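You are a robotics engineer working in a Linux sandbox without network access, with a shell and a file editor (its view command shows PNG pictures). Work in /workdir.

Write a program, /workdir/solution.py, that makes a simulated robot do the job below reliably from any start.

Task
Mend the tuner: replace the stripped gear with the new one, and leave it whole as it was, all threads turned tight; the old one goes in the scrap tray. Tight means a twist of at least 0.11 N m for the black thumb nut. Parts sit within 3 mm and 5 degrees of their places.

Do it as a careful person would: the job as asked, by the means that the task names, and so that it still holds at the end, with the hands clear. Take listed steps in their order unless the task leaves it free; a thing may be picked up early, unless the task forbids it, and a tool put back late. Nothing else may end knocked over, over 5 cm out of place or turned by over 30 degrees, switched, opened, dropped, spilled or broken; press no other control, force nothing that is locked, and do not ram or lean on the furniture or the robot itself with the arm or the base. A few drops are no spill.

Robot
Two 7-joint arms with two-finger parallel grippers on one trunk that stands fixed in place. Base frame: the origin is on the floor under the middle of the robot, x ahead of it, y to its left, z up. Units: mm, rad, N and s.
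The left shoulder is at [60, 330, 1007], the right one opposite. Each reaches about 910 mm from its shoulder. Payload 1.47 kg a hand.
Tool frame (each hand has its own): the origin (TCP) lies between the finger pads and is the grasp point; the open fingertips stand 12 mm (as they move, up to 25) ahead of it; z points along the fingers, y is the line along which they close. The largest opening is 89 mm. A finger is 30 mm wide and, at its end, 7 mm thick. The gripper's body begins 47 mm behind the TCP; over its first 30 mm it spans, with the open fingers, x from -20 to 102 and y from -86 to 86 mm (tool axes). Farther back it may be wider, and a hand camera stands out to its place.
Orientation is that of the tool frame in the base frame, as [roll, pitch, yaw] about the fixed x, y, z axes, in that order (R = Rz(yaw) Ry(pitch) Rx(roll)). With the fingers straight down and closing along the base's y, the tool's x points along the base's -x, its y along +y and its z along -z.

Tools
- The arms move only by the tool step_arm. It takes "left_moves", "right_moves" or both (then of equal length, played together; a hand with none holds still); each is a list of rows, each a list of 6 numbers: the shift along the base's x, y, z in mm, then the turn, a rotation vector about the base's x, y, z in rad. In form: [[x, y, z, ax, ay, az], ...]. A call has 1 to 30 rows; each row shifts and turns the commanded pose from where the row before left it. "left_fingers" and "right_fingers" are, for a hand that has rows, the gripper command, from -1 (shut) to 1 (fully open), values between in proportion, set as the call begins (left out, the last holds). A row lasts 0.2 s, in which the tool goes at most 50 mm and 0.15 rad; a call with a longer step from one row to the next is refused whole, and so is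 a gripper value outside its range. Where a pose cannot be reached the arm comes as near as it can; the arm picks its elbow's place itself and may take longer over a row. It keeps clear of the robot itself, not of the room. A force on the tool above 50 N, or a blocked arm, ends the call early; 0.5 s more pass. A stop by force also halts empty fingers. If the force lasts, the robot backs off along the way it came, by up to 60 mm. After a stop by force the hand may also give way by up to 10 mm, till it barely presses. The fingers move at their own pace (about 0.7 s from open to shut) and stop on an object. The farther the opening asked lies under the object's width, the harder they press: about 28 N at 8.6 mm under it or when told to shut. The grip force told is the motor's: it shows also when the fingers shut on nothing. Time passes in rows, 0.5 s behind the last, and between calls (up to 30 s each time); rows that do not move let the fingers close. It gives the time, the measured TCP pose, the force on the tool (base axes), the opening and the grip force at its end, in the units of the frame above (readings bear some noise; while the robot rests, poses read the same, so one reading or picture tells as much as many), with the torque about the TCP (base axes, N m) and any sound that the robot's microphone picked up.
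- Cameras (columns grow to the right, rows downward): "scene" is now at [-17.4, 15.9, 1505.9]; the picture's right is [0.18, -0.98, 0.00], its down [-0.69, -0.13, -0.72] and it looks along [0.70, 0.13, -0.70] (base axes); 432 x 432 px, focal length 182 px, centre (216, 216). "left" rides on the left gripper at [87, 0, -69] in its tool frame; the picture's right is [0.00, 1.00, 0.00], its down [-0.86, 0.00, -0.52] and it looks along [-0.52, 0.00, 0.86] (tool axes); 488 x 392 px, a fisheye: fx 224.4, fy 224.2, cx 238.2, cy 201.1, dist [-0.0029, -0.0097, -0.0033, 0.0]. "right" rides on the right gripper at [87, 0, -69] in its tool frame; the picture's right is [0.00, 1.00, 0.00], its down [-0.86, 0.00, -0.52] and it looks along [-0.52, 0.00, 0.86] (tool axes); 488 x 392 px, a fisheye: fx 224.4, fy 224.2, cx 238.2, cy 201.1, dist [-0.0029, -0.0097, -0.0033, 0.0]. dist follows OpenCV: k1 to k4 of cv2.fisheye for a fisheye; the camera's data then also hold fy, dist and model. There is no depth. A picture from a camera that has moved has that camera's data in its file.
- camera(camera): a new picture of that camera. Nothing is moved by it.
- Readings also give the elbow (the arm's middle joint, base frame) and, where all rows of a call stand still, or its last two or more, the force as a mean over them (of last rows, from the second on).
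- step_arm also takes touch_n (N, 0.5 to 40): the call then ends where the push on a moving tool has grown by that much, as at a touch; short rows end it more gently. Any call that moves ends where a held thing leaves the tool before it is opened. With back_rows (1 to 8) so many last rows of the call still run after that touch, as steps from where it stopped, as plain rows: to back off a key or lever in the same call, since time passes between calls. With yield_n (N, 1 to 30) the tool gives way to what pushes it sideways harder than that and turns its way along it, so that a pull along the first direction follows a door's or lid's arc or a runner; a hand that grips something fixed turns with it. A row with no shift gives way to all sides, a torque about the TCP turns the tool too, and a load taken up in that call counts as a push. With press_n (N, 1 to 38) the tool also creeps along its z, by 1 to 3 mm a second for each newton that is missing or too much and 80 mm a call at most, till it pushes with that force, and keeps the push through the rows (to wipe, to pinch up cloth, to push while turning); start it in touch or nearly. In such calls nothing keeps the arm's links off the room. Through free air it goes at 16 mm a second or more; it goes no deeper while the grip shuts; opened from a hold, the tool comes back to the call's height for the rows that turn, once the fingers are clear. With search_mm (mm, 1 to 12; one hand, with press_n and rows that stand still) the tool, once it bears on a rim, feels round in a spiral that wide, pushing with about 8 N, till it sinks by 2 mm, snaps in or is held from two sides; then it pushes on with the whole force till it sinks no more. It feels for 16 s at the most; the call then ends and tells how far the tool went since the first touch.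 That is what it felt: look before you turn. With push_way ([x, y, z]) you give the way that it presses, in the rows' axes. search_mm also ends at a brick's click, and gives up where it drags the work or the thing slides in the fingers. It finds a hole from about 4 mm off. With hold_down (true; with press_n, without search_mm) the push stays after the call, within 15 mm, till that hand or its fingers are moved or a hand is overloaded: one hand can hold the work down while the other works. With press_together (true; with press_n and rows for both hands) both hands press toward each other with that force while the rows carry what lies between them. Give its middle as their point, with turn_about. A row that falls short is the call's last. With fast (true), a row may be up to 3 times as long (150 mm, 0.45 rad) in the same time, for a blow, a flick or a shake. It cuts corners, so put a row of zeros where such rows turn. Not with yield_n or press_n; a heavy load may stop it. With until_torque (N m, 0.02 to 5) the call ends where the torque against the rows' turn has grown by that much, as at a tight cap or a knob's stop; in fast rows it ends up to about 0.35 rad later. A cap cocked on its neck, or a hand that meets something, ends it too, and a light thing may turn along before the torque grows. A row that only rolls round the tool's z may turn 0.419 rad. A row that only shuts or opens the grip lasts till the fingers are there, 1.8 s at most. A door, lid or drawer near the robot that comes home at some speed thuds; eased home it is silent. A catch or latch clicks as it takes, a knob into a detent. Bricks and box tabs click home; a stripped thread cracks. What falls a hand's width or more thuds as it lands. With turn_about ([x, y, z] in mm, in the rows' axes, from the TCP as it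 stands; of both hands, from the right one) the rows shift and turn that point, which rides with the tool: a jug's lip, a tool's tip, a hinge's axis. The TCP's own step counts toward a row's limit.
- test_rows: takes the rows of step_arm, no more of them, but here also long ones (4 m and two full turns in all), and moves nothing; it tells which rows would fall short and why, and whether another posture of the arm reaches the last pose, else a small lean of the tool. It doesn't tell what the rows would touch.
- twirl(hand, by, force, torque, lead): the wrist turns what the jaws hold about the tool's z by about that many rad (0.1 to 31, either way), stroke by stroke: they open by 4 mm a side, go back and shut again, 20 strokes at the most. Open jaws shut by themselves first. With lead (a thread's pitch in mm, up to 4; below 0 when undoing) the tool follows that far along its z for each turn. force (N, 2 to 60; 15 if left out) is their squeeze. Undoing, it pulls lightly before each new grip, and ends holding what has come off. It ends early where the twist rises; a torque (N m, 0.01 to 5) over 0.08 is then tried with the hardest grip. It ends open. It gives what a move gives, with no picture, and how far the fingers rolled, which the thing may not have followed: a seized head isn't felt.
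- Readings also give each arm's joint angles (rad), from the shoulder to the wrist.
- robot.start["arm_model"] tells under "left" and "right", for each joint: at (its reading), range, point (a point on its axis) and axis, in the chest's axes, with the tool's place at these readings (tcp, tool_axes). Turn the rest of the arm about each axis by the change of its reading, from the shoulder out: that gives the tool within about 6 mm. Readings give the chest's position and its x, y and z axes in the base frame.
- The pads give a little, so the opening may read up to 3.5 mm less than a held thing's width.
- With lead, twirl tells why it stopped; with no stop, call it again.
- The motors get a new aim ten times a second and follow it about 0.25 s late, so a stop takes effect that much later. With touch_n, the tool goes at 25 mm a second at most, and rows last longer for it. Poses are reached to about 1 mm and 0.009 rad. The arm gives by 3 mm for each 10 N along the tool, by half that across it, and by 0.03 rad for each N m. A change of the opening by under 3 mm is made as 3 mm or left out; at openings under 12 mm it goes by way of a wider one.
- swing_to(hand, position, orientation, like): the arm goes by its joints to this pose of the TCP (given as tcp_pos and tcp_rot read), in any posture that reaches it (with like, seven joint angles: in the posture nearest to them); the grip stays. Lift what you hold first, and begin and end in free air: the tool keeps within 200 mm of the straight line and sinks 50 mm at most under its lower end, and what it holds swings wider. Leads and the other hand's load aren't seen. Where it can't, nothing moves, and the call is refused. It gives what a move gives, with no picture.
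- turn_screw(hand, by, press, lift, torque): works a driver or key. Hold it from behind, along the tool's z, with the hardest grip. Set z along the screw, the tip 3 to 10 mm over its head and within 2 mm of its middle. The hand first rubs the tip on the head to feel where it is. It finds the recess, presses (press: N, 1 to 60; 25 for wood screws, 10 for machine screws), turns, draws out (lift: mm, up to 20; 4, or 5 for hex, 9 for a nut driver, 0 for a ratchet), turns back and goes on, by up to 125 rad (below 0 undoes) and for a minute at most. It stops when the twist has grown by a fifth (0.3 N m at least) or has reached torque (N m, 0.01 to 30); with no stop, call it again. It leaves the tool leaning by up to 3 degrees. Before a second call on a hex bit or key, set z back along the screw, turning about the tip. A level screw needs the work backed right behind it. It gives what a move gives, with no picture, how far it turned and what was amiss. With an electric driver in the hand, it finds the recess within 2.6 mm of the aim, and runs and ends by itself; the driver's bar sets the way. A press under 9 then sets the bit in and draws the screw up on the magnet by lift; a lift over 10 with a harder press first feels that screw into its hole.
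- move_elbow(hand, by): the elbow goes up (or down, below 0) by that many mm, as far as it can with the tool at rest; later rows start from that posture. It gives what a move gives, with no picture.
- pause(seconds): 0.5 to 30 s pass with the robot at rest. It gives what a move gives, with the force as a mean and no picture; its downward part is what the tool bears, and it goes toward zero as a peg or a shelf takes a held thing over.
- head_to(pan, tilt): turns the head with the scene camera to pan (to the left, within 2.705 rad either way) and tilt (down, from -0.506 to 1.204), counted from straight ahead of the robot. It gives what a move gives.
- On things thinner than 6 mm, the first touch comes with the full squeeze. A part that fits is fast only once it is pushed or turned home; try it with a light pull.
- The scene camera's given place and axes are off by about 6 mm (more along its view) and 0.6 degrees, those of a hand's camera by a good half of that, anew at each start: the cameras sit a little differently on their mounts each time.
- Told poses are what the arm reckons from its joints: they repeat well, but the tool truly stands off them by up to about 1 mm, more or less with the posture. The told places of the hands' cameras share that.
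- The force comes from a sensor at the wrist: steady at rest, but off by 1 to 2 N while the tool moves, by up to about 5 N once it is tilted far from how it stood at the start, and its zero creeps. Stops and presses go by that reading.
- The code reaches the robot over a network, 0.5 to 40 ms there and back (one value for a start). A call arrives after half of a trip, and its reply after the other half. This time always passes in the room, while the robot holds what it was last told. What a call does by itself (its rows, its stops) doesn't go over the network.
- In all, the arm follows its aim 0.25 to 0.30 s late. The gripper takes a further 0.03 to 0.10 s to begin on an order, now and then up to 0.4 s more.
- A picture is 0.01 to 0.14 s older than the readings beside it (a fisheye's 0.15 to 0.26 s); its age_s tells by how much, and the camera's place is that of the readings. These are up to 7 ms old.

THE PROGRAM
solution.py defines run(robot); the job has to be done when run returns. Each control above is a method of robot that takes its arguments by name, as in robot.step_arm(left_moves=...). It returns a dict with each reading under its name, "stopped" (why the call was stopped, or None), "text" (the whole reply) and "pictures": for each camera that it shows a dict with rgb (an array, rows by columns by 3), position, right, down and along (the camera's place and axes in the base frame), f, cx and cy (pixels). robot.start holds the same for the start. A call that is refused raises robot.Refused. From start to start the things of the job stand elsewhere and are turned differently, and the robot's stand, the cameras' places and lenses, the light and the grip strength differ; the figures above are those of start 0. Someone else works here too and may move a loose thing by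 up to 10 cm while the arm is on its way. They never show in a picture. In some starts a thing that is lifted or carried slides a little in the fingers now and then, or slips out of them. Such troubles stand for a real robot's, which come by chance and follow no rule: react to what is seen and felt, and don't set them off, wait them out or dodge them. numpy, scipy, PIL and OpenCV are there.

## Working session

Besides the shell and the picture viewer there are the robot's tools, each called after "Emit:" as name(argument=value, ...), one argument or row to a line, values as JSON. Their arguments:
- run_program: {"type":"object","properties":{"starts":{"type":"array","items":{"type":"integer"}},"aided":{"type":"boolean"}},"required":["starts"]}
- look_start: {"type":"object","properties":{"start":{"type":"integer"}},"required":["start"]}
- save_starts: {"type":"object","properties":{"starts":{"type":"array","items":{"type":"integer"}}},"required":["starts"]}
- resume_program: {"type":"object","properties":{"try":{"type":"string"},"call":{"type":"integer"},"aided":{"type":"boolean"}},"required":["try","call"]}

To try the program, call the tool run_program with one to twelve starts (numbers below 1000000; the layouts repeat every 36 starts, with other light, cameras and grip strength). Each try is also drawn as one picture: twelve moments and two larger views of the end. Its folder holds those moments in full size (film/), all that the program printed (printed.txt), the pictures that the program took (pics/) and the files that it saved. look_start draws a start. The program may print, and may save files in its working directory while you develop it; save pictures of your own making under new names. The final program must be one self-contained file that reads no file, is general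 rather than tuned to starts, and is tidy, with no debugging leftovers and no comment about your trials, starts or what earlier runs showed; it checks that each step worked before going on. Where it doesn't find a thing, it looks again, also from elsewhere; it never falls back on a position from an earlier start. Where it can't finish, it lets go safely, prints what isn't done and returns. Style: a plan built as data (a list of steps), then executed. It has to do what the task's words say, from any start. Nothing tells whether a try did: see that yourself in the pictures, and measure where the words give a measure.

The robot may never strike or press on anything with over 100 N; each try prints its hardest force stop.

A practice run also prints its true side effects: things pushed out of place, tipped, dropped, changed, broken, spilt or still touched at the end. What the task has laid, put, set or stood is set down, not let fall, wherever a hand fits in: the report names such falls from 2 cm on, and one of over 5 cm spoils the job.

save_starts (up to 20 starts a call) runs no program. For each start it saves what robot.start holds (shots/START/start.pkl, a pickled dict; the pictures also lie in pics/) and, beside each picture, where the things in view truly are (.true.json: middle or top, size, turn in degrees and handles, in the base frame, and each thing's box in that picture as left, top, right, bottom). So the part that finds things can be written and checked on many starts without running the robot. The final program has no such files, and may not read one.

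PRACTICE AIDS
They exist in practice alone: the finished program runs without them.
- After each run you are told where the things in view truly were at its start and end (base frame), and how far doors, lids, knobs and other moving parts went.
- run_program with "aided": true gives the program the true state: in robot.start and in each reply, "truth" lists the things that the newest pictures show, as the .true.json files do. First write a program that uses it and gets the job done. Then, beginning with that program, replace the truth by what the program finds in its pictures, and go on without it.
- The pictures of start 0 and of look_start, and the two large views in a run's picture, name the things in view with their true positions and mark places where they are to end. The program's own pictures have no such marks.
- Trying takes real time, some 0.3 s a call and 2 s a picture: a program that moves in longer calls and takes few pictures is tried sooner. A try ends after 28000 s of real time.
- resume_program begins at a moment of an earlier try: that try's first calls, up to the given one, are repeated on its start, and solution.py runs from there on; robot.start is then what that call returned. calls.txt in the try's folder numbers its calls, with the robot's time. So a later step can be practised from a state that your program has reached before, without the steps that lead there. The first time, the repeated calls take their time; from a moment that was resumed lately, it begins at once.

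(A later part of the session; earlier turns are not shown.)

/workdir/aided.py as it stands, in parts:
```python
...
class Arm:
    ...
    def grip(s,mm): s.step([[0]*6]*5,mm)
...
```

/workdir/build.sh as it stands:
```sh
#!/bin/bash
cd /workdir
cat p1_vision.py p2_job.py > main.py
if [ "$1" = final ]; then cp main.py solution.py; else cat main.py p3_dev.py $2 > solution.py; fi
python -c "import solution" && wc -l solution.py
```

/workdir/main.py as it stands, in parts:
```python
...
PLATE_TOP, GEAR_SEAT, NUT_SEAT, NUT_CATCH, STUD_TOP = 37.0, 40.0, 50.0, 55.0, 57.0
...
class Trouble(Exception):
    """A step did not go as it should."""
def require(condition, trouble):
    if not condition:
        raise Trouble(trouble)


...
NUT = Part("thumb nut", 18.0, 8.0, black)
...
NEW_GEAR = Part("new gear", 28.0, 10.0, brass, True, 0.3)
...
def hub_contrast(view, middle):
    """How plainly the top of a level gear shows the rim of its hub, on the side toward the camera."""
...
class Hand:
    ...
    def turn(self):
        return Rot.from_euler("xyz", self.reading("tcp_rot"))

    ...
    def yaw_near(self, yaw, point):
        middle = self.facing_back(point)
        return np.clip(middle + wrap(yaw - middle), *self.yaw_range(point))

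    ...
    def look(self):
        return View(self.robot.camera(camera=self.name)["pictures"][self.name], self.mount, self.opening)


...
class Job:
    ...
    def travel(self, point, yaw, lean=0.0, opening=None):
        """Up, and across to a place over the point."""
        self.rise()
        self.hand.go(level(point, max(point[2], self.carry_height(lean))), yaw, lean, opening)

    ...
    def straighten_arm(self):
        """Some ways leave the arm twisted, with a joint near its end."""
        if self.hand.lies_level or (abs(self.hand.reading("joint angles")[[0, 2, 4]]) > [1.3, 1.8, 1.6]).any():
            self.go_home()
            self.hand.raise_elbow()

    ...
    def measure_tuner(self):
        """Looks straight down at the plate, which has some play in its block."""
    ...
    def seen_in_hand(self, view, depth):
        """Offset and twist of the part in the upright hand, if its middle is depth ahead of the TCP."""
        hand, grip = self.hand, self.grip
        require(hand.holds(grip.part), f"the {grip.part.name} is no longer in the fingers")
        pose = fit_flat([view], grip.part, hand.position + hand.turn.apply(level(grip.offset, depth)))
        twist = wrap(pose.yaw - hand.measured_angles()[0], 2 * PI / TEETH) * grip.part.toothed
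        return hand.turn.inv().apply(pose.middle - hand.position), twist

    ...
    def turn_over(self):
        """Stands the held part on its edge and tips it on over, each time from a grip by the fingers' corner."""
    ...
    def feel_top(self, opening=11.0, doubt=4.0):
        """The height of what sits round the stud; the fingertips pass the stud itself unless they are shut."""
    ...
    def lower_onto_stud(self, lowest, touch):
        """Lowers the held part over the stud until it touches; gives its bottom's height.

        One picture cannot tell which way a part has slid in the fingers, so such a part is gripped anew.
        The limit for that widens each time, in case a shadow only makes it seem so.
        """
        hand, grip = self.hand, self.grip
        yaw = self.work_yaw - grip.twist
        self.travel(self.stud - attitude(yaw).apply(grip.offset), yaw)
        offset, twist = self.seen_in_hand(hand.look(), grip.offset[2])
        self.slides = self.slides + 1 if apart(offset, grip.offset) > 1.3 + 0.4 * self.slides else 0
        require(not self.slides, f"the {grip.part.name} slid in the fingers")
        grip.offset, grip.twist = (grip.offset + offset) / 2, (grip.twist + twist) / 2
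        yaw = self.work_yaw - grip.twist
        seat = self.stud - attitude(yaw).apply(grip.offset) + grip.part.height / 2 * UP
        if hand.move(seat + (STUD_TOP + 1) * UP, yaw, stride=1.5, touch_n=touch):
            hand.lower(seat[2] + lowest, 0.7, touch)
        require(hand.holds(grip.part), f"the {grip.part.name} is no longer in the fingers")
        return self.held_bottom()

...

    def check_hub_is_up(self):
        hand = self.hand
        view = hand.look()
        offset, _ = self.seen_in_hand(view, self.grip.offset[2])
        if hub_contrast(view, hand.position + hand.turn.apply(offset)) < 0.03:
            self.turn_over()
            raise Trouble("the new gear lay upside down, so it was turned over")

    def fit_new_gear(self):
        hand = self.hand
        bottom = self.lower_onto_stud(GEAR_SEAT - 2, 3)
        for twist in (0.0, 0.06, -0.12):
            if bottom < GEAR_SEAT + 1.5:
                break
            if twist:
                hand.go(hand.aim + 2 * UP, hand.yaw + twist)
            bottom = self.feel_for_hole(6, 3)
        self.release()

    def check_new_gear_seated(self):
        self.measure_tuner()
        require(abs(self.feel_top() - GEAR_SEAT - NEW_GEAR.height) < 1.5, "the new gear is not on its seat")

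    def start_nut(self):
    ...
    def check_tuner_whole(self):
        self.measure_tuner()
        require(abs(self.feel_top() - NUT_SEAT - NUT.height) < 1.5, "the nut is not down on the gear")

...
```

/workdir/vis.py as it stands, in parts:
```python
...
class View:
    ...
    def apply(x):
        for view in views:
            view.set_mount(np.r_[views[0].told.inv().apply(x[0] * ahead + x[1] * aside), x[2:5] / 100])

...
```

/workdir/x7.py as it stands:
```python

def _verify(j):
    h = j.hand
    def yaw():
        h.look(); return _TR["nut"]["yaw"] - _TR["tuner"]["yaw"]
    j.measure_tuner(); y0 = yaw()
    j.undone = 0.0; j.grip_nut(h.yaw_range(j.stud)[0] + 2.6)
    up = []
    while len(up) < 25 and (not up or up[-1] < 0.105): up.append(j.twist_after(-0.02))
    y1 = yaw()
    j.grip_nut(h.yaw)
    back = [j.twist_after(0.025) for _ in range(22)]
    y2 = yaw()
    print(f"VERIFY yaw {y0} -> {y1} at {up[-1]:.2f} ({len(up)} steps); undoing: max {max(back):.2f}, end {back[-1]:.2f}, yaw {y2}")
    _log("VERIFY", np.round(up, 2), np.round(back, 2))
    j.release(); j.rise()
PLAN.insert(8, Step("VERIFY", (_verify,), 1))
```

View /workdir/v/c.png

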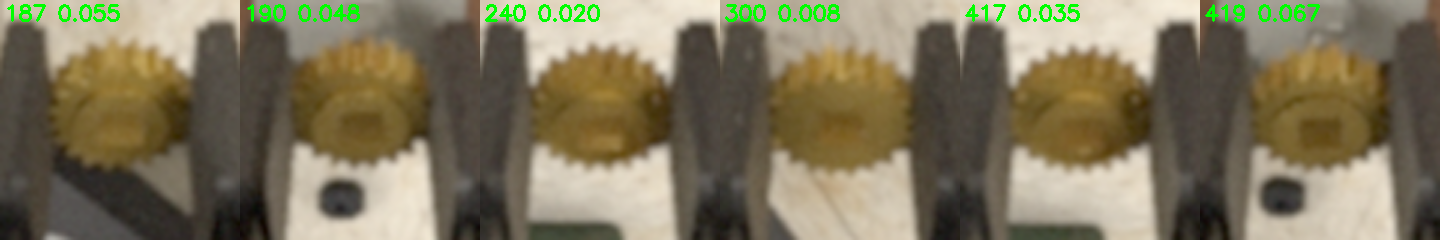

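```bash
cd /workdir && python - <<'EOF'
s = open('p2_job.py').read()
old = s[s.index("    def check_hub_is_up(self"):s.index("    def fit_new_gear(self")]
new = '''    def hub_in_hand(self):
        hand = self.hand
        view = hand.look()
        offset, _ = self.seen_in_hand(view, self.grip.offset[2])
        return hub_contrast(view, hand.position + hand.turn.apply(offset))

    def check_hub_is_up(self):
        """The hub's rim is faint in some light, so in doubt it is looked at from other sides."""
        contrast = self.hub_in_hand()
        for swing in (0.0, 1.2):
            if 0.012 < contrast < 0.03:
                self.travel(self.stud, self.hand.yaw_near(self.work_yaw + swing, self.stud))
                contrast = max(contrast, self.hub_in_hand())
        if contrast < 0.023:
            self.turn_over()
            raise Trouble("the new gear lay upside down, so it was turned over")

'''
s = s.replace(old, new)
def rep(a, b):
    global s
    assert s.count(a) == 1, a
    s = s.replace(a, b)
rep("> 1.3 + 0.4 * self.slides", "> 1.6 + 0.4 * self.slides")
rep("if bottom < GEAR_SEAT + 1.5:", "if bottom < GEAR_SEAT + 2.5:")
rep('''    def check_new_gear_seated(self):
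        self.measure_tuner()
        require(abs(self.feel_top() - GEAR_SEAT - NEW_GEAR.height) < 1.5,''', '''    def check_new_gear_seated(self):
        self.straighten_arm()
        self.measure_tuner()
        require(abs(self.feel_top() - GEAR_SEAT - NEW_GEAR.height) < 2,''')
rep('''        require(abs(self.feel_top() - NUT_SEAT - NUT.height) < 1.5, "the nut is not down''', '''        require(abs(self.feel_top() - NUT_SEAT - NUT.height) < 2, "the nut is not down''')
rep('''"""Some ways leave the arm twisted, with a joint near its end."""''', '''"""Some ways leave the arm twisted: a joint is then near its end, and the told heights are off."""''')
open('p2_job.py', 'w').write(s)
EOF
./build.sh dev x7.py; awk 'length > 130 {print FNR": "length}' main.py
```

```text
1704 solution.py
```

Emit:
run_program(
  starts=[209,29,65,137],
  aided=true,
)

```text
start 209: the program ran to its end; ended at 443 s after 263 calls; force stops 0; side effects: none; picture: runs/054_start209/film.png
truly, at the start (base frame, mm): new gear middle [339.0, -91.0, 865.0], turned -127.0 degrees; black thumb nut middle [530.0, -7.0, 914.0], turned -135.0 degrees; stripped gear middle [530.0, -7.0, 905.0], turned -135.0 degrees; scrap tray inside top [660.0, 72.0, 864.0], turned -103.0 degrees; open gear tuner middle [506.0, 5.0, 893.0], turned -135.0 degrees; maple chip middle [495.0, -297.0, 864.0], turned -158.0 degrees; drill chuck middle [686.0, -276.0, 1137.0], turned to 0.0 degrees (shut 0.0, open 360.0); drill quill middle [686.0, -276.0, 1210.0], slid to -0.0 (shut 0.0, open 60.0); drill feed lever middle [634.0, -338.0, 1306.0], turned to -0.0 degrees (shut 0.0, open 100.0); walnut chip middle [672.0, -85.0, 865.0], turned -146.0 degrees; scrap tray middle [660.0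, 72.0, 871.0], turned -103.0 degrees
truly, at the end (base frame, mm): new gear middle [530.0, -7.0, 905.0], turned -134.0 degrees; black thumb nut middle [530.0, -7.0, 914.0], turned 47.0 degrees; stripped gear middle [660.0, 72.0, 869.0], turned -146.0 degrees; scrap tray inside top [660.0, 72.0, 864.0], turned -103.0 degrees; drill switch middle [646.0, -236.0, 1249.0], turned to -12.0 degrees (shut -12.0, open 12.0); maple chip middle [495.0, -297.0, 864.0], turned -158.0 degrees; drill chuck middle [686.0, -276.0, 1137.0], turned to 0.0 degrees (shut 0.0, open 360.0); drill quill middle [686.0, -276.0, 1210.0], slid to -0.0 (shut 0.0, open 60.0); open gear tuner middle [505.0, 5.0, 893.0], turned -134.0 degrees; drill feed lever middle [634.0, -338.0, 1306.0], turned to -0.0 degrees (shut 0.0, open 100.0); walnut chip middle [672.0, -85.0, 865.0], turned -146.0 degrees
truly, parts that move: drill chuck turns from 0 (shut) to 360 (open) degrees: 0 at the start, 0 to 0 on the way, 0 at the end; drill quill slides from 0 (shut) to 60 (open) mm: -0 at the start, -0 to -0 on the way, -0 at the end; drill feed lever turns from 0 (shut) to 100 (open) degrees: -0 at the start, -0 to -0 on the way, -0 at the end; drill switch turns from -12 (shut) to 12 (open) degrees: -12 at the start, -12 to -12 on the way, -12 at the end; beige wood slides from 0 (shut) to 15 (open) mm: 0 at the start, 0 to 0 on the way, 0 at the end; beige wood slides from 0 (shut) to 4 (open) mm: 0 at the start, 0 to 0 on the way, 0 at the end
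VERIFY yaw 155.0 -> 155.0 at 0.13 (1 steps); undoing: max 0.13, end 0.01, yaw 181.0
The tuner is mended.
t=443 real=428

start 29: the program ran to its end; ended at 459 s after 278 calls; force stops 0; side effects: none; picture: runs/054_start29/film.png
truly, at the start (base frame, mm): new gear middle [339.0, -91.0, 865.0], turned -127.0 degrees; black thumb nut middle [530.0, -7.0, 914.0], turned -135.0 degrees; stripped gear middle [530.0, -7.0, 905.0], turned -135.0 degrees; scrap tray inside top [660.0, 72.0, 864.0], turned -103.0 degrees; drill switch middle [646.0, -236.0, 1249.0], turned to -12.0 degrees (shut -12.0, open 12.0); drill quill middle [686.0, -276.0, 1210.0], slid to -0.0 (shut 0.0, open 60.0); drill chuck middle [686.0, -276.0, 1137.0], turned to 0.0 degrees (shut 0.0, open 360.0); open gear tuner middle [506.0, 5.0, 893.0], turned -135.0 degrees; maple chip middle [495.0, -297.0, 864.0], turned -158.0 degrees
truly, at the end (base frame, mm): new gear middle [530.0, -7.0, 905.0], turned -133.0 degrees; black thumb nut middle [530.0, -7.0, 914.0], turned -12.0 degrees; stripped gear middle [661.0, 72.0, 869.0], turned -137.0 degrees; scrap tray inside top [660.0, 72.0, 864.0], turned -103.0 degrees; drill switch middle [646.0, -236.0, 1249.0], turned to -12.0 degrees (shut -12.0, open 12.0); maple chip middle [495.0, -297.0, 864.0], turned -158.0 degrees; drill chuck middle [686.0, -276.0, 1137.0], turned to 0.0 degrees (shut 0.0, open 360.0); drill quill middle [686.0, -276.0, 1210.0], slid to -0.0 (shut 0.0, open 60.0); open gear tuner middle [506.0, 5.0, 893.0], turned -134.0 degrees; drill feed lever middle [634.0, -338.0, 1306.0], turned to -0.0 degrees (shut 0.0, open 100.0); walnut chip middle [672.0, -85.0, 865.0], turned -146.0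 degrees
truly, parts that move: drill switch turns from -12 (shut) to 12 (open) degrees: -12 at the start, -12 to -12 on the way, -12 at the end; drill quill slides from 0 (shut) to 60 (open) mm: -0 at the start, -0 to -0 on the way, -0 at the end; drill chuck turns from 0 (shut) to 360 (open) degrees: 0 at the start, 0 to 0 on the way, 0 at the end; drill feed lever turns from 0 (shut) to 100 (open) degrees: -0 at the start, -0 to -0 on the way, -0 at the end; beige wood slides from 0 (shut) to 15 (open) mm: 0 at the start, 0 to 0 on the way, 0 at the end; beige wood slides from 0 (shut) to 4 (open) mm: 0 at the start, 0 to 0 on the way, 0 at the end
screw the thumb nut on tight: the thumb nut has moved
VERIFY yaw 96.0 -> 95.0 at 0.16 (1 steps); undoing: max 0.14, end 0.01, yaw 122.0
The tuner is mended.
t=459 real=437

start 65: the program ran to its end; ended at 427 s after 269 calls; force stops 0; side effects: none; picture: runs/054_start65/film.png
truly, at the start (base frame, mm): new gear middle [339.0, -91.0, 865.0], turned -127.0 degrees; black thumb nut middle [530.0, -7.0, 914.0], turned -135.0 degrees; stripped gear middle [530.0, -7.0, 905.0], turned -135.0 degrees; scrap tray inside top [660.0, 72.0, 864.0], turned -103.0 degrees; drill switch middle [646.0, -236.0, 1249.0], turned to -12.0 degrees (shut -12.0, open 12.0); drill feed lever middle [634.0, -338.0, 1306.0], turned to -0.0 degrees (shut 0.0, open 100.0); drill quill middle [686.0, -276.0, 1210.0], slid to -0.0 (shut 0.0, open 60.0); drill chuck middle [686.0, -276.0, 1137.0], turned to 0.0 degrees (shut 0.0, open 360.0); open gear tuner middle [506.0, 5.0, 893.0], turned -135.0 degrees; maple chip middle [495.0, -297.0, 864.0], turned -158.0 degrees; scrap tray middle [660.0, 72.0, 871.0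], turned -103.0 degrees
truly, at the end (base frame, mm): new gear middle [531.0, -7.0, 905.0], turned -134.0 degrees; black thumb nut middle [531.0, -7.0, 914.0], turned -43.0 degrees; stripped gear middle [661.0, 71.0, 869.0], turned -146.0 degrees; scrap tray inside top [660.0, 72.0, 864.0], turned -103.0 degrees; drill switch middle [646.0, -236.0, 1249.0], turned to -12.0 degrees (shut -12.0, open 12.0); maple chip middle [495.0, -297.0, 864.0], turned -158.0 degrees; drill chuck middle [686.0, -276.0, 1137.0], turned to 0.0 degrees (shut 0.0, open 360.0); drill quill middle [686.0, -276.0, 1210.0], slid to -0.0 (shut 0.0, open 60.0); open gear tuner middle [506.0, 4.0, 893.0], turned -134.0 degrees; drill feed lever middle [634.0, -338.0, 1306.0], turned to -0.0 degrees (shut 0.0, open 100.0); walnut chip middle [672.0, -85.0, 865.0], turned -146.0 degrees
truly, parts that move: drill switch turns from -12 (shut) to 12 (open) degrees: -12 at the start, -12 to -12 on the way, -12 at the end; drill feed lever turns from 0 (shut) to 100 (open) degrees: -0 at the start, -0 to -0 on the way, -0 at the end; drill quill slides from 0 (shut) to 60 (open) mm: -0 at the start, -0 to -0 on the way, -0 at the end; drill chuck turns from 0 (shut) to 360 (open) degrees: 0 at the start, 0 to 0 on the way, 0 at the end; beige wood slides from 0 (shut) to 15 (open) mm: 0 at the start, 0 to 0 on the way, 0 at the end; beige wood slides from 0 (shut) to 4 (open) mm: 0 at the start, 0 to 0 on the way, 0 at the end
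VERIFY yaw 81.0 -> 81.0 at 0.11 (1 steps); undoing: max 0.15, end 0.08, yaw 90.0
The tuner is mended.
t=427 real=406

start 137: the program ran to its end; ended at 459 s after 291 calls; force stops 1, the hardest at 113 N; side effects: none; picture: runs/054_start137/film.png
truly, at the start (base frame, mm): new gear middle [339.0, -91.0, 865.0], turned -127.0 degrees; black thumb nut middle [530.0, -7.0, 914.0], turned -135.0 degrees; stripped gear middle [530.0, -7.0, 905.0], turned -135.0 degrees; scrap tray inside top [660.0, 72.0, 864.0], turned -103.0 degrees; drill switch middle [646.0, -236.0, 1249.0], turned to -12.0 degrees (shut -12.0, open 12.0); drill feed lever middle [634.0, -338.0, 1306.0], turned to -0.0 degrees (shut 0.0, open 100.0); drill quill middle [686.0, -276.0, 1210.0], slid to -0.0 (shut 0.0, open 60.0); drill chuck middle [686.0, -276.0, 1137.0], turned to 0.0 degrees (shut 0.0, open 360.0); maple chip middle [495.0, -297.0, 864.0], turned -158.0 degrees; open gear tuner middle [506.0, 5.0, 893.0], turned -135.0 degrees
truly, at the end (base frame, mm): new gear middle [531.0, -7.0, 905.0], turned -134.0 degrees; black thumb nut middle [531.0, -7.0, 914.0], turned 16.0 degrees; stripped gear middle [660.0, 72.0, 869.0], turned -146.0 degrees; scrap tray inside top [660.0, 72.0, 864.0], turned -103.0 degrees; drill switch middle [646.0, -236.0, 1249.0], turned to -12.0 degrees (shut -12.0, open 12.0); maple chip middle [495.0, -297.0, 864.0], turned -158.0 degrees; drill chuck middle [686.0, -276.0, 1137.0], turned to 0.0 degrees (shut 0.0, open 360.0); drill quill middle [686.0, -276.0, 1210.0], slid to -0.0 (shut 0.0, open 60.0); open gear tuner middle [506.0, 4.0, 893.0], turned -134.0 degrees; drill feed lever middle [634.0, -338.0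, 1306.0], turned to -0.0 degrees (shut 0.0, open 100.0); walnut chip middle [672.0, -85.0, 865.0], turned -146.0 degrees
truly, parts that move: drill switch turns from -12 (shut) to 12 (open) degrees: -12 at the start, -12 to -12 on the way, -12 at the end; drill feed lever turns from 0 (shut) to 100 (open) degrees: -0 at the start, -0 to -0 on the way, -0 at the end; drill quill slides from 0 (shut) to 60 (open) mm: -0 at the start, -0 to -0 on the way, -0 at the end; drill chuck turns from 0 (shut) to 360 (open) degrees: 0 at the start, 0 to 0 on the way, 0 at the end; beige wood slides from 0 (shut) to 15 (open) mm: 0 at the start, 0 to 0 on the way, 0 at the end; beige wood slides from 0 (shut) to 4 (open) mm: 0 at the start, 0 to 0 on the way, 0 at the end
find the tuner: the hand met something on its way
VERIFY yaw 128.0 -> 128.0 at 0.15 (1 steps); undoing: max 0.14, end 0.05, yaw 150.0
The tuner is mended.
t=459 real=446
```

```bash
cd /workdir; ls runs | tail -8; ls runs/054_start137; head -40 runs/054_start137/log.txt | cut -c1-260
```

```text
051_start205
051_start209
052_start209
053_start209
054_start137
054_start209
054_start29
054_start65
calls.txt
film
film.png
log.txt
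pics
printed.txt
solution.py
state048.pk
state112.pk
state133.pk
state159.pk
v001.pkl
v002.pkl
v003.pkl
v004.pkl
v005.pkl
v006.pkl
v007.pkl
v008.pkl
v009.pkl
v010.pkl
v011.pkl
v012.pkl
v013.pkl
v014.pkl
v015.pkl
v016.pkl
v017.pkl
v018.pkl
v019.pkl
v020.pkl
v021.pkl
v022.pkl
v023.pkl
v024.pkl
v025.pkl
v026.pkl
v027.pkl
v028.pkl
v029.pkl
v030.pkl
v031.pkl
v032.pkl
v033.pkl
v034.pkl
v035.pkl
v036.pkl
v037.pkl
v038.pkl
v039.pkl
v040.pkl
v041.pkl
   0.0 #0 ==== find the tuner
   3.5 #3 v1 find_tuner/_look2 tcp [ 330.6  209.9 1169.7] yaw 0.05 open 88.8 q [ 0.89 -0.14 -0.39]  {new: ([339, -91, 865], -127, 0), nut: ([530, -7, 914], -135, 0), old: ([530, -7, 905], -135, 0), tray: ([660, 72, 864], -103, None), tuner: ([506, 5, 893], -13
   3.5 #4 v2 find_tuner/_look2 tcp [ 330.2 -209.7 1170.3] yaw -0.05 open 88.8 q [ 1.05 -0.21 -0.48]  
   3.5 find_bench_height -> 700.00
   3.5 find_tray -> None
   3.5 part_guesses v1 new gear [550.   0. 700.] -> ([ 397.  -223.5  700. ], [457.  -25.5 700. ])
   3.5 part_guesses v2 new gear [550.   0. 700.] -> ([527.5 253.5 700. ])
   3.5 tuner_guesses -> ([682.5 -97.5 700. ], [650.   12.5 700. ], [627.5 -55.  700. ], [ 382.5 -207.5  700. ], [585.  85. 700.])
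  12.9 #8 STOP stopped in row 10 (right hand): the force on the tool passed its limit at 113 N (the readings are from after t ([586.1, -170.2, 928.1], [0.2, 0.1, 0.1], [-0.03, 0.03, 0.02])
  12.9 #8 TEXT stops so far: 1, the hardest at 113 N
  12.9 TROUBLE the hand met something on its way @ find_tuner/inspect/look_down_at
  12.9 #8 ==== get the hand clear
  13.6 #9 TEXT stops so far: 1, the hardest at 113 N
  13.6 #9 ==== find the tuner
  14.8 #10 TEXT stops so far: 1, the hardest at 113 N
  17.6 #11 TEXT stops so far: 1, the hardest at 113 N
  23.5 #12 TEXT stops so far: 1, the hardest at 113 N
  23.5 #13 v3 find_tuner/_look2 tcp [ 354.5  174.6 1155.6] yaw 0.05 open 88.8 q [ 0.89 -0.14 -0.39]  
  23.5 #14 v4 find_tuner/_look2 tcp [ 356.4 -175.  1156.1] yaw -0.05 open 88.8 q [ 0.43  0.14 -0.14]  
  23.5 find_bench_height -> 859.82
  23.5 find_tray -> None
  23.5 part_guesses v3 new gear [550.     0.   859.82] -> ([343.   -87.   859.82])
  23.5 part_guesses v4 new gear [550.     0.   859.82] -> ([338.5  -84.   859.82], [446.5  121.5  859.82], [742.   -82.5  859.82])
  23.5 tuner_guesses -> ([525.    -5.   859.82], [ 690.   -127.5   859.82], [765.   -97.5  859.82], [812.5  -37.5  859.82], [ 307.5  -172.5   859.82])
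  27.3 #16 TEXT stops so far: 1, the hardest at 113 N
  32.8 #17 TEXT stops so far: 1, the hardest at 113 N
  32.8 #18 v5 look_down_at/_look2 tcp [ 471.6  -92.7 1071.5] yaw -2.53 open 88.8 q [0.08 0.44 0.01]  
  34.4 #19 TEXT stops so far: 1, the hardest at 113 N
  34.4 #20 v6 look_down_at/_look2 tcp [ 424.8  -26.2 1070.1] yaw -2.53 open 88.8 q [0.16 0.52 0.01]  
  34.4 find_bench_height -> 870.36
  34.4 match_tuner -> ([534.15  -8.17 870.36], -2.36, 0.85)
  34.4 match_tuner -> ([533.79  -6.91 870.36], -2.35, 0.87)
  34.4 #20 ==== survey the bench
  38.5 #21 TEXT stops so far: 1, the hardest at 113 N
  38.5 #22 v7 survey_bench/_look2 tcp [ 533.6   -7.2 1040. ] yaw -4.10 open 88.8 q [ 0.26  0.44 -0.16]  
  44.3 #23 TEXT stops so far: 1, the hardest at 113 N
  44.3 #24 v8 survey_bench/_look2 tcp [ 534.3   -7.  1040.6] yaw -1.00 open 88.8 q [-0.05  0.89 -0.36]  
  46.8 #25 TEXT stops so far: 1, the hardest at 113 N
  46.8 #26 v9 survey_bench/_look2 tcp [534.   -7.3 985.2] yaw -0.00 open 88.8 q [-0.2   1.07 -0.5 ]  
  46.8 calibrate -> [-1.79  2.93 -1.21 -0.44 -0.44  0.02  0.4 ]
```

```bash
cd /workdir; wc -l p1_vision.py p2_job.py p3_dev.py; cat build.sh; grep -n "^def \|^class \|^    def " p2_job.py
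```

```text
  570 p1_vision.py
 1014 p2_job.py
  103 p3_dev.py
 1687 total
#!/bin/bash
cd /workdir
cat p1_vision.py p2_job.py > main.py
if [ "$1" = final ]; then cp main.py solution.py; else cat main.py p3_dev.py $2 > solution.py; fi
python -c "import solution" && wc -l solution.py
5:class Hand:
8:    def __init__(self, robot, name):
17:    def reading(self, key):
21:    def position(self):
25:    def turn(self):
29:    def opening(self):
33:    def lies_level(self):
36:    def measured_angles(self):
41:    def adopt_measured_pose(self):
45:    def bearing(self, point):
48:    def yaw_range(self, point):
51:    def yaws_like(self, yaw, period, point):
55:    def yaw_near(self, yaw, point):
59:    def facing_back(self, point):
63:    def reaches(self, point, yaw=0.0, lean=0.0):
66:    def lean_to_reach(self, point, yaw):
71:    def pulled_in(self, point):
76:    def step(self, rows, opening=None, **options):
88:    def move(self, point, yaw=None, lean=0.0, opening=None, stride=40.0, **options):
108:    def go(self, point, yaw=None, lean=0.0, opening=None, stride=40.0):
111:    def lower(self, z, stride, touch):
115:    def roll(self, by, rise=0.0, rate=0.4, **options):
127:    def raise_elbow(self):
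135:    def set_opening(self, opening):
138:    def holds(self, part):
141:    def look(self):
145:def tips_under(lean):
150:def grip_offset(part, tilt, lean, shift):
157:def viewpoint(point, yaw, aside):
161:def intrusion(points, opening):
174:class Grip:
183:class Job:
184:    def __init__(self, robot):
203:    def bench(self):
207:    def button(self):
212:    def work_yaw(self):
217:    def gear_shift(self):
223:    def carry_height(self, lean=0.0):
226:    def rise(self, more=0.0):
237:    def travel(self, point, yaw, lean=0.0, opening=None):
242:    def go_home(self):
248:    def straighten_arm(self):
254:    def hits_drill(self, place, yaw):
258:    def viewing_yaw(self, point):
270:    def look_down_at(self, point, yaw, height=CARRY, aside=0.0):
283:    def look_under_button(self, point):
289:    def look_from_two_sides(self, point):
296:    def looks_around(self, point):
306:    def heights(self, points, views):
317:    def drill_in_lane(self, points, yaw):
323:    def free_spot(self, room, lane=0.0):
352:    def measure_tuner(self):
361:    def find_tray(self):
371:    def find(self, part):
392:    def may_lie_at(self, place):
395:    def in_tray(self, middle):
398:    def poses_near(self, part, place, views):
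406:    def is_doubtful(self, part, pose):
410:    def trust(self, part, pose):
413:    def is_something_else(self, part, pose):
427:    def failures(self, middle, yaw=0.0, within=PI):
431:    def obstacles(self, part, middle, views):
438:    def choose_grip(self, part, pose, views):
458:    def close_on(self, part, pose, yaw, lean, shift, look=True):
478:    def take(self, part, pose, yaw, lean, shift, true=False, look=True):
487:    def under_button(self, part, middle, margin):
490:    def draw_out(self, part, pose):
502:    def dislodge(self, part, pose, views):
520:    def seen_in_hand(self, view, depth):
528:    def resting_place(self, spot, yaw, lean):
533:    def set_down(self, spot, yaw, lean):
544:    def release(self):
551:    def lay_on_bench(self):
559:    def turn_over(self):
571:    def pick_up(self, part):
582:    def fetch(self, part):
594:    def feel_top(self, opening=11.0, doubt=4.0):
604:    def lower_onto_stud(self, lowest, touch):
624:    def held_bottom(self):
627:    def feel_for_hole(self, press, search):
631:    def nut_bottom(self):
635:    def grip_nut(self, yaw):
649:    def turn_nut(self, amount, rate, **options):
666:    def twist_after(self, turn):
670:    def break_nut_loose(self):
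680:    def nut_lifts_free(self):
693:    def nut_is_on_thread(self):
711:    def wind_up(self):
722:    def find_tuner(self):
743:    def inspect(self, guess, worker, idle):
757:    def survey_bench(self):
773:    def shift_bench(self, rise):
780:    def feel_height(self):
784:    def calibrate_closely(self):
800:    def unscrew_nut(self):
818:    def nut_lies_aside(self):
822:    def park_nut(self):
829:    def check_nut_parked(self):
832:    def take_old_gear(self):
847:    def take_from_stud(self, gear, top):
852:    def scrap_old_gear(self):
867:    def check_old_gear_scrapped(self):
872:    def take_new_gear(self):
881:    def hub_in_hand(self):
887:    def check_hub_is_up(self):
898:    def fit_new_gear(self):
909:    def check_new_gear_seated(self):
914:    def start_nut(self):
928:    def tighten_nut(self):
937:    def check_tuner_whole(self):
941:    def clear_hands(self):
947:    def recover(self):
956:    def give_up(self):
966:class Step:
989:def attempt(job, what, actions):
999:def carry_out(job, step):
1007:def run(robot):
```

```bash
cd /workdir; sed -n 1,300p p1_vision.py
```

```text
"""Mends the tuner: thumb nut off, stripped gear into the scrap tray, new gear on, nut on and tight.

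Lengths are in mm and angles in rad, in the base frame. One hand does the work, guided by its own camera.
"""
import contextlib
import itertools
from dataclasses import dataclass

import cv2
import numpy as np
from scipy import ndimage, optimize, spatial
from scipy.spatial.transform import Rotation as Rot

PI = np.pi
UP = np.array([0.0, 0.0, 1.0])

# Heights of the tuner in its block, and of the tray, over the bench.
PLATE_TOP, GEAR_SEAT, NUT_SEAT, NUT_CATCH, STUD_TOP = 37.0, 40.0, 50.0, 55.0, 57.0
TRAY_FLOOR, TRAY_RIM = 4.0, 22.0
TRAY_SIZE = np.array([90.0, 120.0])
TEETH, TOOTH_DEPTH, HOLE = 20, 2.0, 8.2
HUB_HEIGHT, HUB_RADIUS = 2.0, 9.2
HOLE_TO_TEETH = 0.035       # from the middle of a tooth gap to the normal of the square hole's side
LEAD = 0.8 / (2 * PI)       # the nut's travel per rad
THREAD = 6 * 2 * PI         # the nut's turn from first catch to seat
TIGHT, TIGHT_ENOUGH = 0.16, 0.125   # N m: the aim, and what will do where the fingers slip first
FLAT = 2 * PI / 12          # the nut's turn from one of its flats to the next
TUNER_WEIGHT = 1.4
BUTTON, BUTTON_RADIUS = (20, -63), 20   # from the stud: toward the worm and along it
UNKNOWN_HEIGHT = 30.0       # of whatever else is on the bench

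# The gripper and the arm.
FINGER_AHEAD = 24.0
FINGER_WIDTH, FINGER_THICKNESS = 30.0, 7.0
WIDE, SHUT = 89.0, 0.0
CAMERA_OUT = 87.0           # along the tool's x
WRIST_BEHIND, WRIST_REACH = 247.0, 712.0
WRIST_ROLL = (0.55, 5.75)   # the hand's yaw, counted from the line from its shoulder
HOME = np.array([360.0, 200.0, 1140.0])     # of the left hand; the right one's is opposite
ELBOW_UP = [0.0, -0.5, 0.2, 2.0, 0.0, 1.6, 0.0]     # joint angles at home
TIP_GAP = 1.5               # left between the fingertips and what lies under them
STAND_OFF = 65.0            # from a thing that is looked at to the TCP
LOW_LEAN = 1.3              # at which the fingers pass under the tuner's button
CARRY = 90.0                # TCP height over the bench at which a held part clears the stud


class Trouble(Exception):
    """A step did not go as it should."""


def require(condition, trouble):
    if not condition:
        raise Trouble(trouble)


# ---------------------------------------------------------------- geometry

def heading(yaw):
    return np.array([np.cos(yaw), np.sin(yaw), 0.0])


def level(point, z):
    return np.array([point[0], point[1], z], float)


def apart(a, b):
    """Level distance."""
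    return np.linalg.norm((np.asarray(a) - b)[..., :2], axis=-1)


def wrap(angle, period=2 * PI):
    return (angle + period / 2) % period - period / 2


def along_across(points, origin, yaw):
    return (points - origin) @ heading(yaw), (points - origin) @ heading(yaw + PI / 2)


def posed(yaw, lean=0.0):
    """A turn by lean about the y axis and then by yaw about the vertical."""
    return Rot.from_euler("ZY", [yaw, lean])


def attitude(yaw, lean=0.0):
    """The tool pointing down, its camera behind the yaw's heading; lean swings the fingers to that side."""
    return posed(yaw, lean + PI)


def lattice(centre, half, pitch):
    """A level square of points; the first index runs along x."""
    steps = np.arange(-round(half / pitch), round(half / pitch) + 1) * pitch
    return centre + steps[:, None, None] * heading(0) + steps[None, :, None] * heading(PI / 2)


def ramp(values, low, high):
    return np.clip((values - low) / (high - low), 0, 1)


def blur(image, sigma):
    return cv2.GaussianBlur(np.asarray(image, np.float32), (0, 0), sigma)


def ring_mean(values, inner, outer, pitch):
    off = apart(lattice(np.zeros(3), outer, pitch), np.zeros(3))
    kernel = ((off >= inner) & (off <= outer)).astype(np.float32)
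    return cv2.filter2D(np.asarray(values, np.float32), -1, kernel / kernel.sum(), borderType=cv2.BORDER_CONSTANT)


def peak(values):
    """Index of the greatest value, to a fraction of a step."""
    index = np.array(np.unravel_index(np.argmax(values), values.shape))
    fine = index.astype(float)
    for axis, step in enumerate(np.eye(values.ndim, dtype=int)):
        if 0 < index[axis] < values.shape[axis] - 1:
            a, b, c = (values[tuple(index + k * step)] for k in (-1, 0, 1))
            fine[axis] += 0.5 * (a - c) / min(a - 2 * b + c, -1e-9)
    return fine


def best_places(scores, points, least, spacing):
    """The points at which scores has a local maximum of least or more, the best first."""
    scores = blur(scores, 1)
    tops = (scores == ndimage.maximum_filter(scores, spacing)) & (scores >= least)
    return list(points[tops][np.argsort(-scores[tops])])


def climb(score, start, steps):
    """The values near start at which score is greatest, and that score."""
    start, steps = np.array(start, float), np.array(steps, float)
    simplex = np.vstack([np.zeros(len(start)), np.eye(len(start))])
    best = optimize.minimize(lambda x: -score(start + x * steps), simplex[0], method="Nelder-Mead",
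                             options=dict(initial_simplex=simplex, xatol=0.05, fatol=1e-3))
    return start + best.x * steps, -best.fun


# ---------------------------------------------------------------- pictures

class View:
    """One picture and its camera. The mount holds the camera's error: shift, turn and share of focal length."""

    def __init__(self, picture, mount=np.zeros(7), opening=WIDE):
        self.picture, self.opening = picture, opening
        self.rgb = np.asarray(picture["rgb"], np.float32)
        self.fisheye = picture.get("model") == "fisheye"
        self.middle = np.array([picture["cx"], picture["cy"]])
        self.told = Rot.from_matrix(np.array([picture[axis] for axis in ("right", "down", "along")]).T)
        self.set_mount(mount)
        colours = self.rgb[self.shows(np.indices(self.rgb.shape[1::-1]).T)]
        light = colours.sum(-1)
        low, high = np.percentile(light, [80, 95])
        self.white = np.median(colours[(light >= low) & (light <= high)], axis=0) + 1

    def set_mount(self, mount):
        self.position = np.array(self.picture["position"]) + self.told.apply(np.array(mount[:3]))
        self.axes = (self.told * Rot.from_rotvec(np.array(mount[3:6]))).as_matrix()
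        self.focal = np.array([self.picture["f"], self.picture.get("fy", self.picture["f"])]) * (1 + mount[6])

    def bend(self, angle):
        return 1 + sum(k * angle ** (2 * i + 2) for i, k in enumerate(self.picture["dist"]))

    def project(self, points):
        local = (points - self.position) @ self.axes
        if not self.fisheye:
            return self.middle + self.focal * local[..., :2] / np.maximum(local[..., 2:], 1e-3)
        off = np.linalg.norm(local[..., :2], axis=-1, keepdims=True) + 1e-9
        angle = np.minimum(np.arctan2(off, local[..., 2:]), 1.5)
        return self.middle + self.focal * angle * self.bend(angle) * local[..., :2] / off

    def on_level(self, pixels, z):
        """Where the rays through these pixels of a hand's camera meet the height z."""
        flat = (pixels - self.middle) / self.focal
        off = np.linalg.norm(flat, axis=-1, keepdims=True) + 1e-9
        angle = off
        for _ in range(4):
            angle = off / self.bend(angle)
        rays = np.concatenate([np.sin(angle) * flat / off, np.cos(angle)], -1) @ self.axes.T
        return self.position + rays * (z - self.position[2]) / rays[..., 2:]

    def shows(self, pixels):
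        """Which pixels show the room, and not the lens's rim or the gripper."""
        inside = ((pixels > 1) & (pixels < np.array(self.rgb.shape[1::-1]) - 2)).all(-1)
        if self.fisheye:
            across, down = np.moveaxis((pixels - self.middle) / self.focal, -1, 0)
            past_pads = abs(across) - self.opening / 270
            fingers = (down > 0.05) & (past_pads > -0.07) & (past_pads < 0.12 + 1.3 * down)
            inside &= (np.hypot(across, down) < 1.0) & (down < 0.52) & ~fingers
        return inside

    def shades(self, points):
        """Red, green and blue at a grid of points, as shares of the bench's, and where they are seen."""
        pixels = self.project(points).astype(np.float32)
        colour = cv2.remap(self.rgb, pixels, None, cv2.INTER_CUBIC, borderMode=cv2.BORDER_REPLICATE)
        return np.moveaxis(np.clip(colour, 0, 255) / self.white, -1, 0), self.shows(pixels)

    def bare(self, points):
        """Where the bare bench is seen, lit or in shadow."""
        rgb, seen = self.shades(points)
        red, green, blue = (blur(channel, 1) for channel in rgb)
        return seen & (green > 0.35) & (red < 1.25 * green) & (red > 0.85 * green) & (blue > 0.7 * green)


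def is_bright(views, points):
    """Where the views are bright on the whole; in a single one the floor can pass for bench in shadow."""
    return sum(seen * (green - 0.53) for (_, green, _), seen in (view.shades(points) for view in views)) > 0


def find_bench_height(views, centre, heights):
    """The height at which the views, laid flat, look most alike."""
    scores = np.zeros(len(heights))
    for k, z in enumerate(heights):
        laid = [view.shades(lattice(level(centre, z), 320, 4)) for view in views]
        laid = [(blur(np.minimum(rgb[2], 1), 0.7) - blur(np.minimum(rgb[2], 1), 4), seen) for rgb, seen in laid]
        for (a, seen_a), (b, seen_b) in itertools.combinations(laid, 2):
            both = seen_a & seen_b
            scores[k] += (a * b)[both].sum() / np.sqrt(((a * a)[both].sum() + 10) * ((b * b)[both].sum() + 10))
    return np.interp(peak(scores)[0], np.arange(len(heights)), heights)


def grain_matches(views, centre, reach, pitch=0.7, half=15):
    """Pairs of pixels that show the same bit of the bench's grain: view, view, pixel, pixel."""
    points = lattice(centre, 220, pitch)
    grains, masks = [], []
    for view in views:
        (_, green, blue), _ = view.shades(points)
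        grain = np.log(green + blue + 0.1)
        grains.append(blur(grain, 1) - blur(grain, 4))
        steep = apart(points, view.position) < 1.3 * (view.position[2] - centre[2])
        masks.append(ndimage.minimum_filter(ndimage.median_filter(view.bare(points), 5) & steep, 2 * half + 7))
    span = half + int(reach / pitch)
    found = []
    for i, j in itertools.combinations(range(len(views)), 2):
        for r, c in itertools.product(range(span, len(points) - span, half + 5), repeat=2):
            if masks[i][r, c] and masks[j][r, c]:
                score = cv2.matchTemplate(grains[j][r - span:r + span + 1, c - span:c + span + 1],
                                          grains[i][r - half:r + half + 1, c - half:c + half + 1], cv2.TM_CCOEFF_NORMED)
                if score.max() > 0.55:
                    shift = np.append(peak(score) - (span - half), 0) * pitch
                    found.append((i, j, *views[i].project(points[r, c]), *views[j].project(points[r, c] + shift)))
    return np.array(found).reshape(-1, 6)


def calibrate(views, centre, mount, reaches):
    """The mount with which all views agree on the grain of a bench at centre's height."""
    unit = np.array([1, 1, 1, 0.01, 0.01, 0.01, 0.01])
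    leeway = np.r_[30, 30, 30, 3, 3, 3, 1, np.ones(3 * len(views))]

    def misfit(x):
        ends = np.zeros((2, len(found), 3))
        for k, view in enumerate(views):
            view.set_mount(x[:7] * unit)
            view.position += x[7 + 3 * k:10 + 3 * k]
            for side in range(2):
                rows = found[:, side] == k
                ends[side, rows] = view.on_level(found[rows, 2 + 2 * side:4 + 2 * side], centre[2])
        return (ends[0] - ends[1])[:, :2]

    def weighted(x):
        return np.r_[(misfit(x) * weights[:, None]).ravel(), 0.5 * x / leeway]

    for reach in reaches:
        for view in views:
            view.set_mount(mount)
        found = grain_matches(views, centre, reach)
        require(len(found) >= 60, "the bench shows too little grain to calibrate the camera")
        x = np.r_[mount / unit, np.zeros(3 * len(views))]
        weights = np.ones(len(found))
        for scale in (reach / 4, reach / 8, 0.6, 0.4):
            error = np.linalg.norm(misfit(x), axis=1)
            weights = 1 / (1 + (error / max(scale, np.percentile(error, 30))) ** 2)
            x = optimize.least_squares(weighted, x).x
        require(np.median(np.linalg.norm(misfit(x), axis=1)) < 0.6, "the views disagree on the bench's grain")
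        mount = x[:7] * unit
    for view in views:
        view.set_mount(mount)
    return mount


# ---------------------------------------------------------------- the tuner and the tray

def tuner_guesses(views, centre, half=380, pitch=2.5):
    """Places that show a dark middle on a bright plate on a brown block, the likeliest first."""
    total = 0
    for view in views:
        (top_red, _, _), _ = view.shades(lattice(centre + NUT_SEAT * UP, half, pitch))
        (red, green, blue), seen = view.shades(lattice(centre + PLATE_TOP * UP, half, pitch))
        brown = ramp(red / (blue + 0.05), 1.15, 1.5) * ramp(red, 0.15, 0.3) * ramp(green / (blue + 0.05), 0.9, 1.1)
        dark = ring_mean(ramp(top_red, 0.75, 0.45), 0, 9, pitch)
        bright = ring_mean(ramp(blue, 0.45, 0.8) * (1 - brown), 14, 24, pitch)
        alone = ring_mean(view.bare(lattice(centre + 20 * UP, half, pitch)), 70, 90, pitch)
        total = total + dark * bright * alone * ring_mean(brown * seen, 29, 37, pitch) ** 2
    return best_places(total, lattice(centre, half, pitch), 0.005, 31)


def off_plate(a, b):
    """Distance outside the plate's edge; a runs from the stud toward the worm, b along the worm."""
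    a, b = abs(a - 3.5) - 20, abs(b) - 20
    return np.hypot(np.maximum(a, 0), np.maximum(b, 0)) + np.minimum(np.maximum(a, b), 0) - 4


def whole_tuner(a, b):
```

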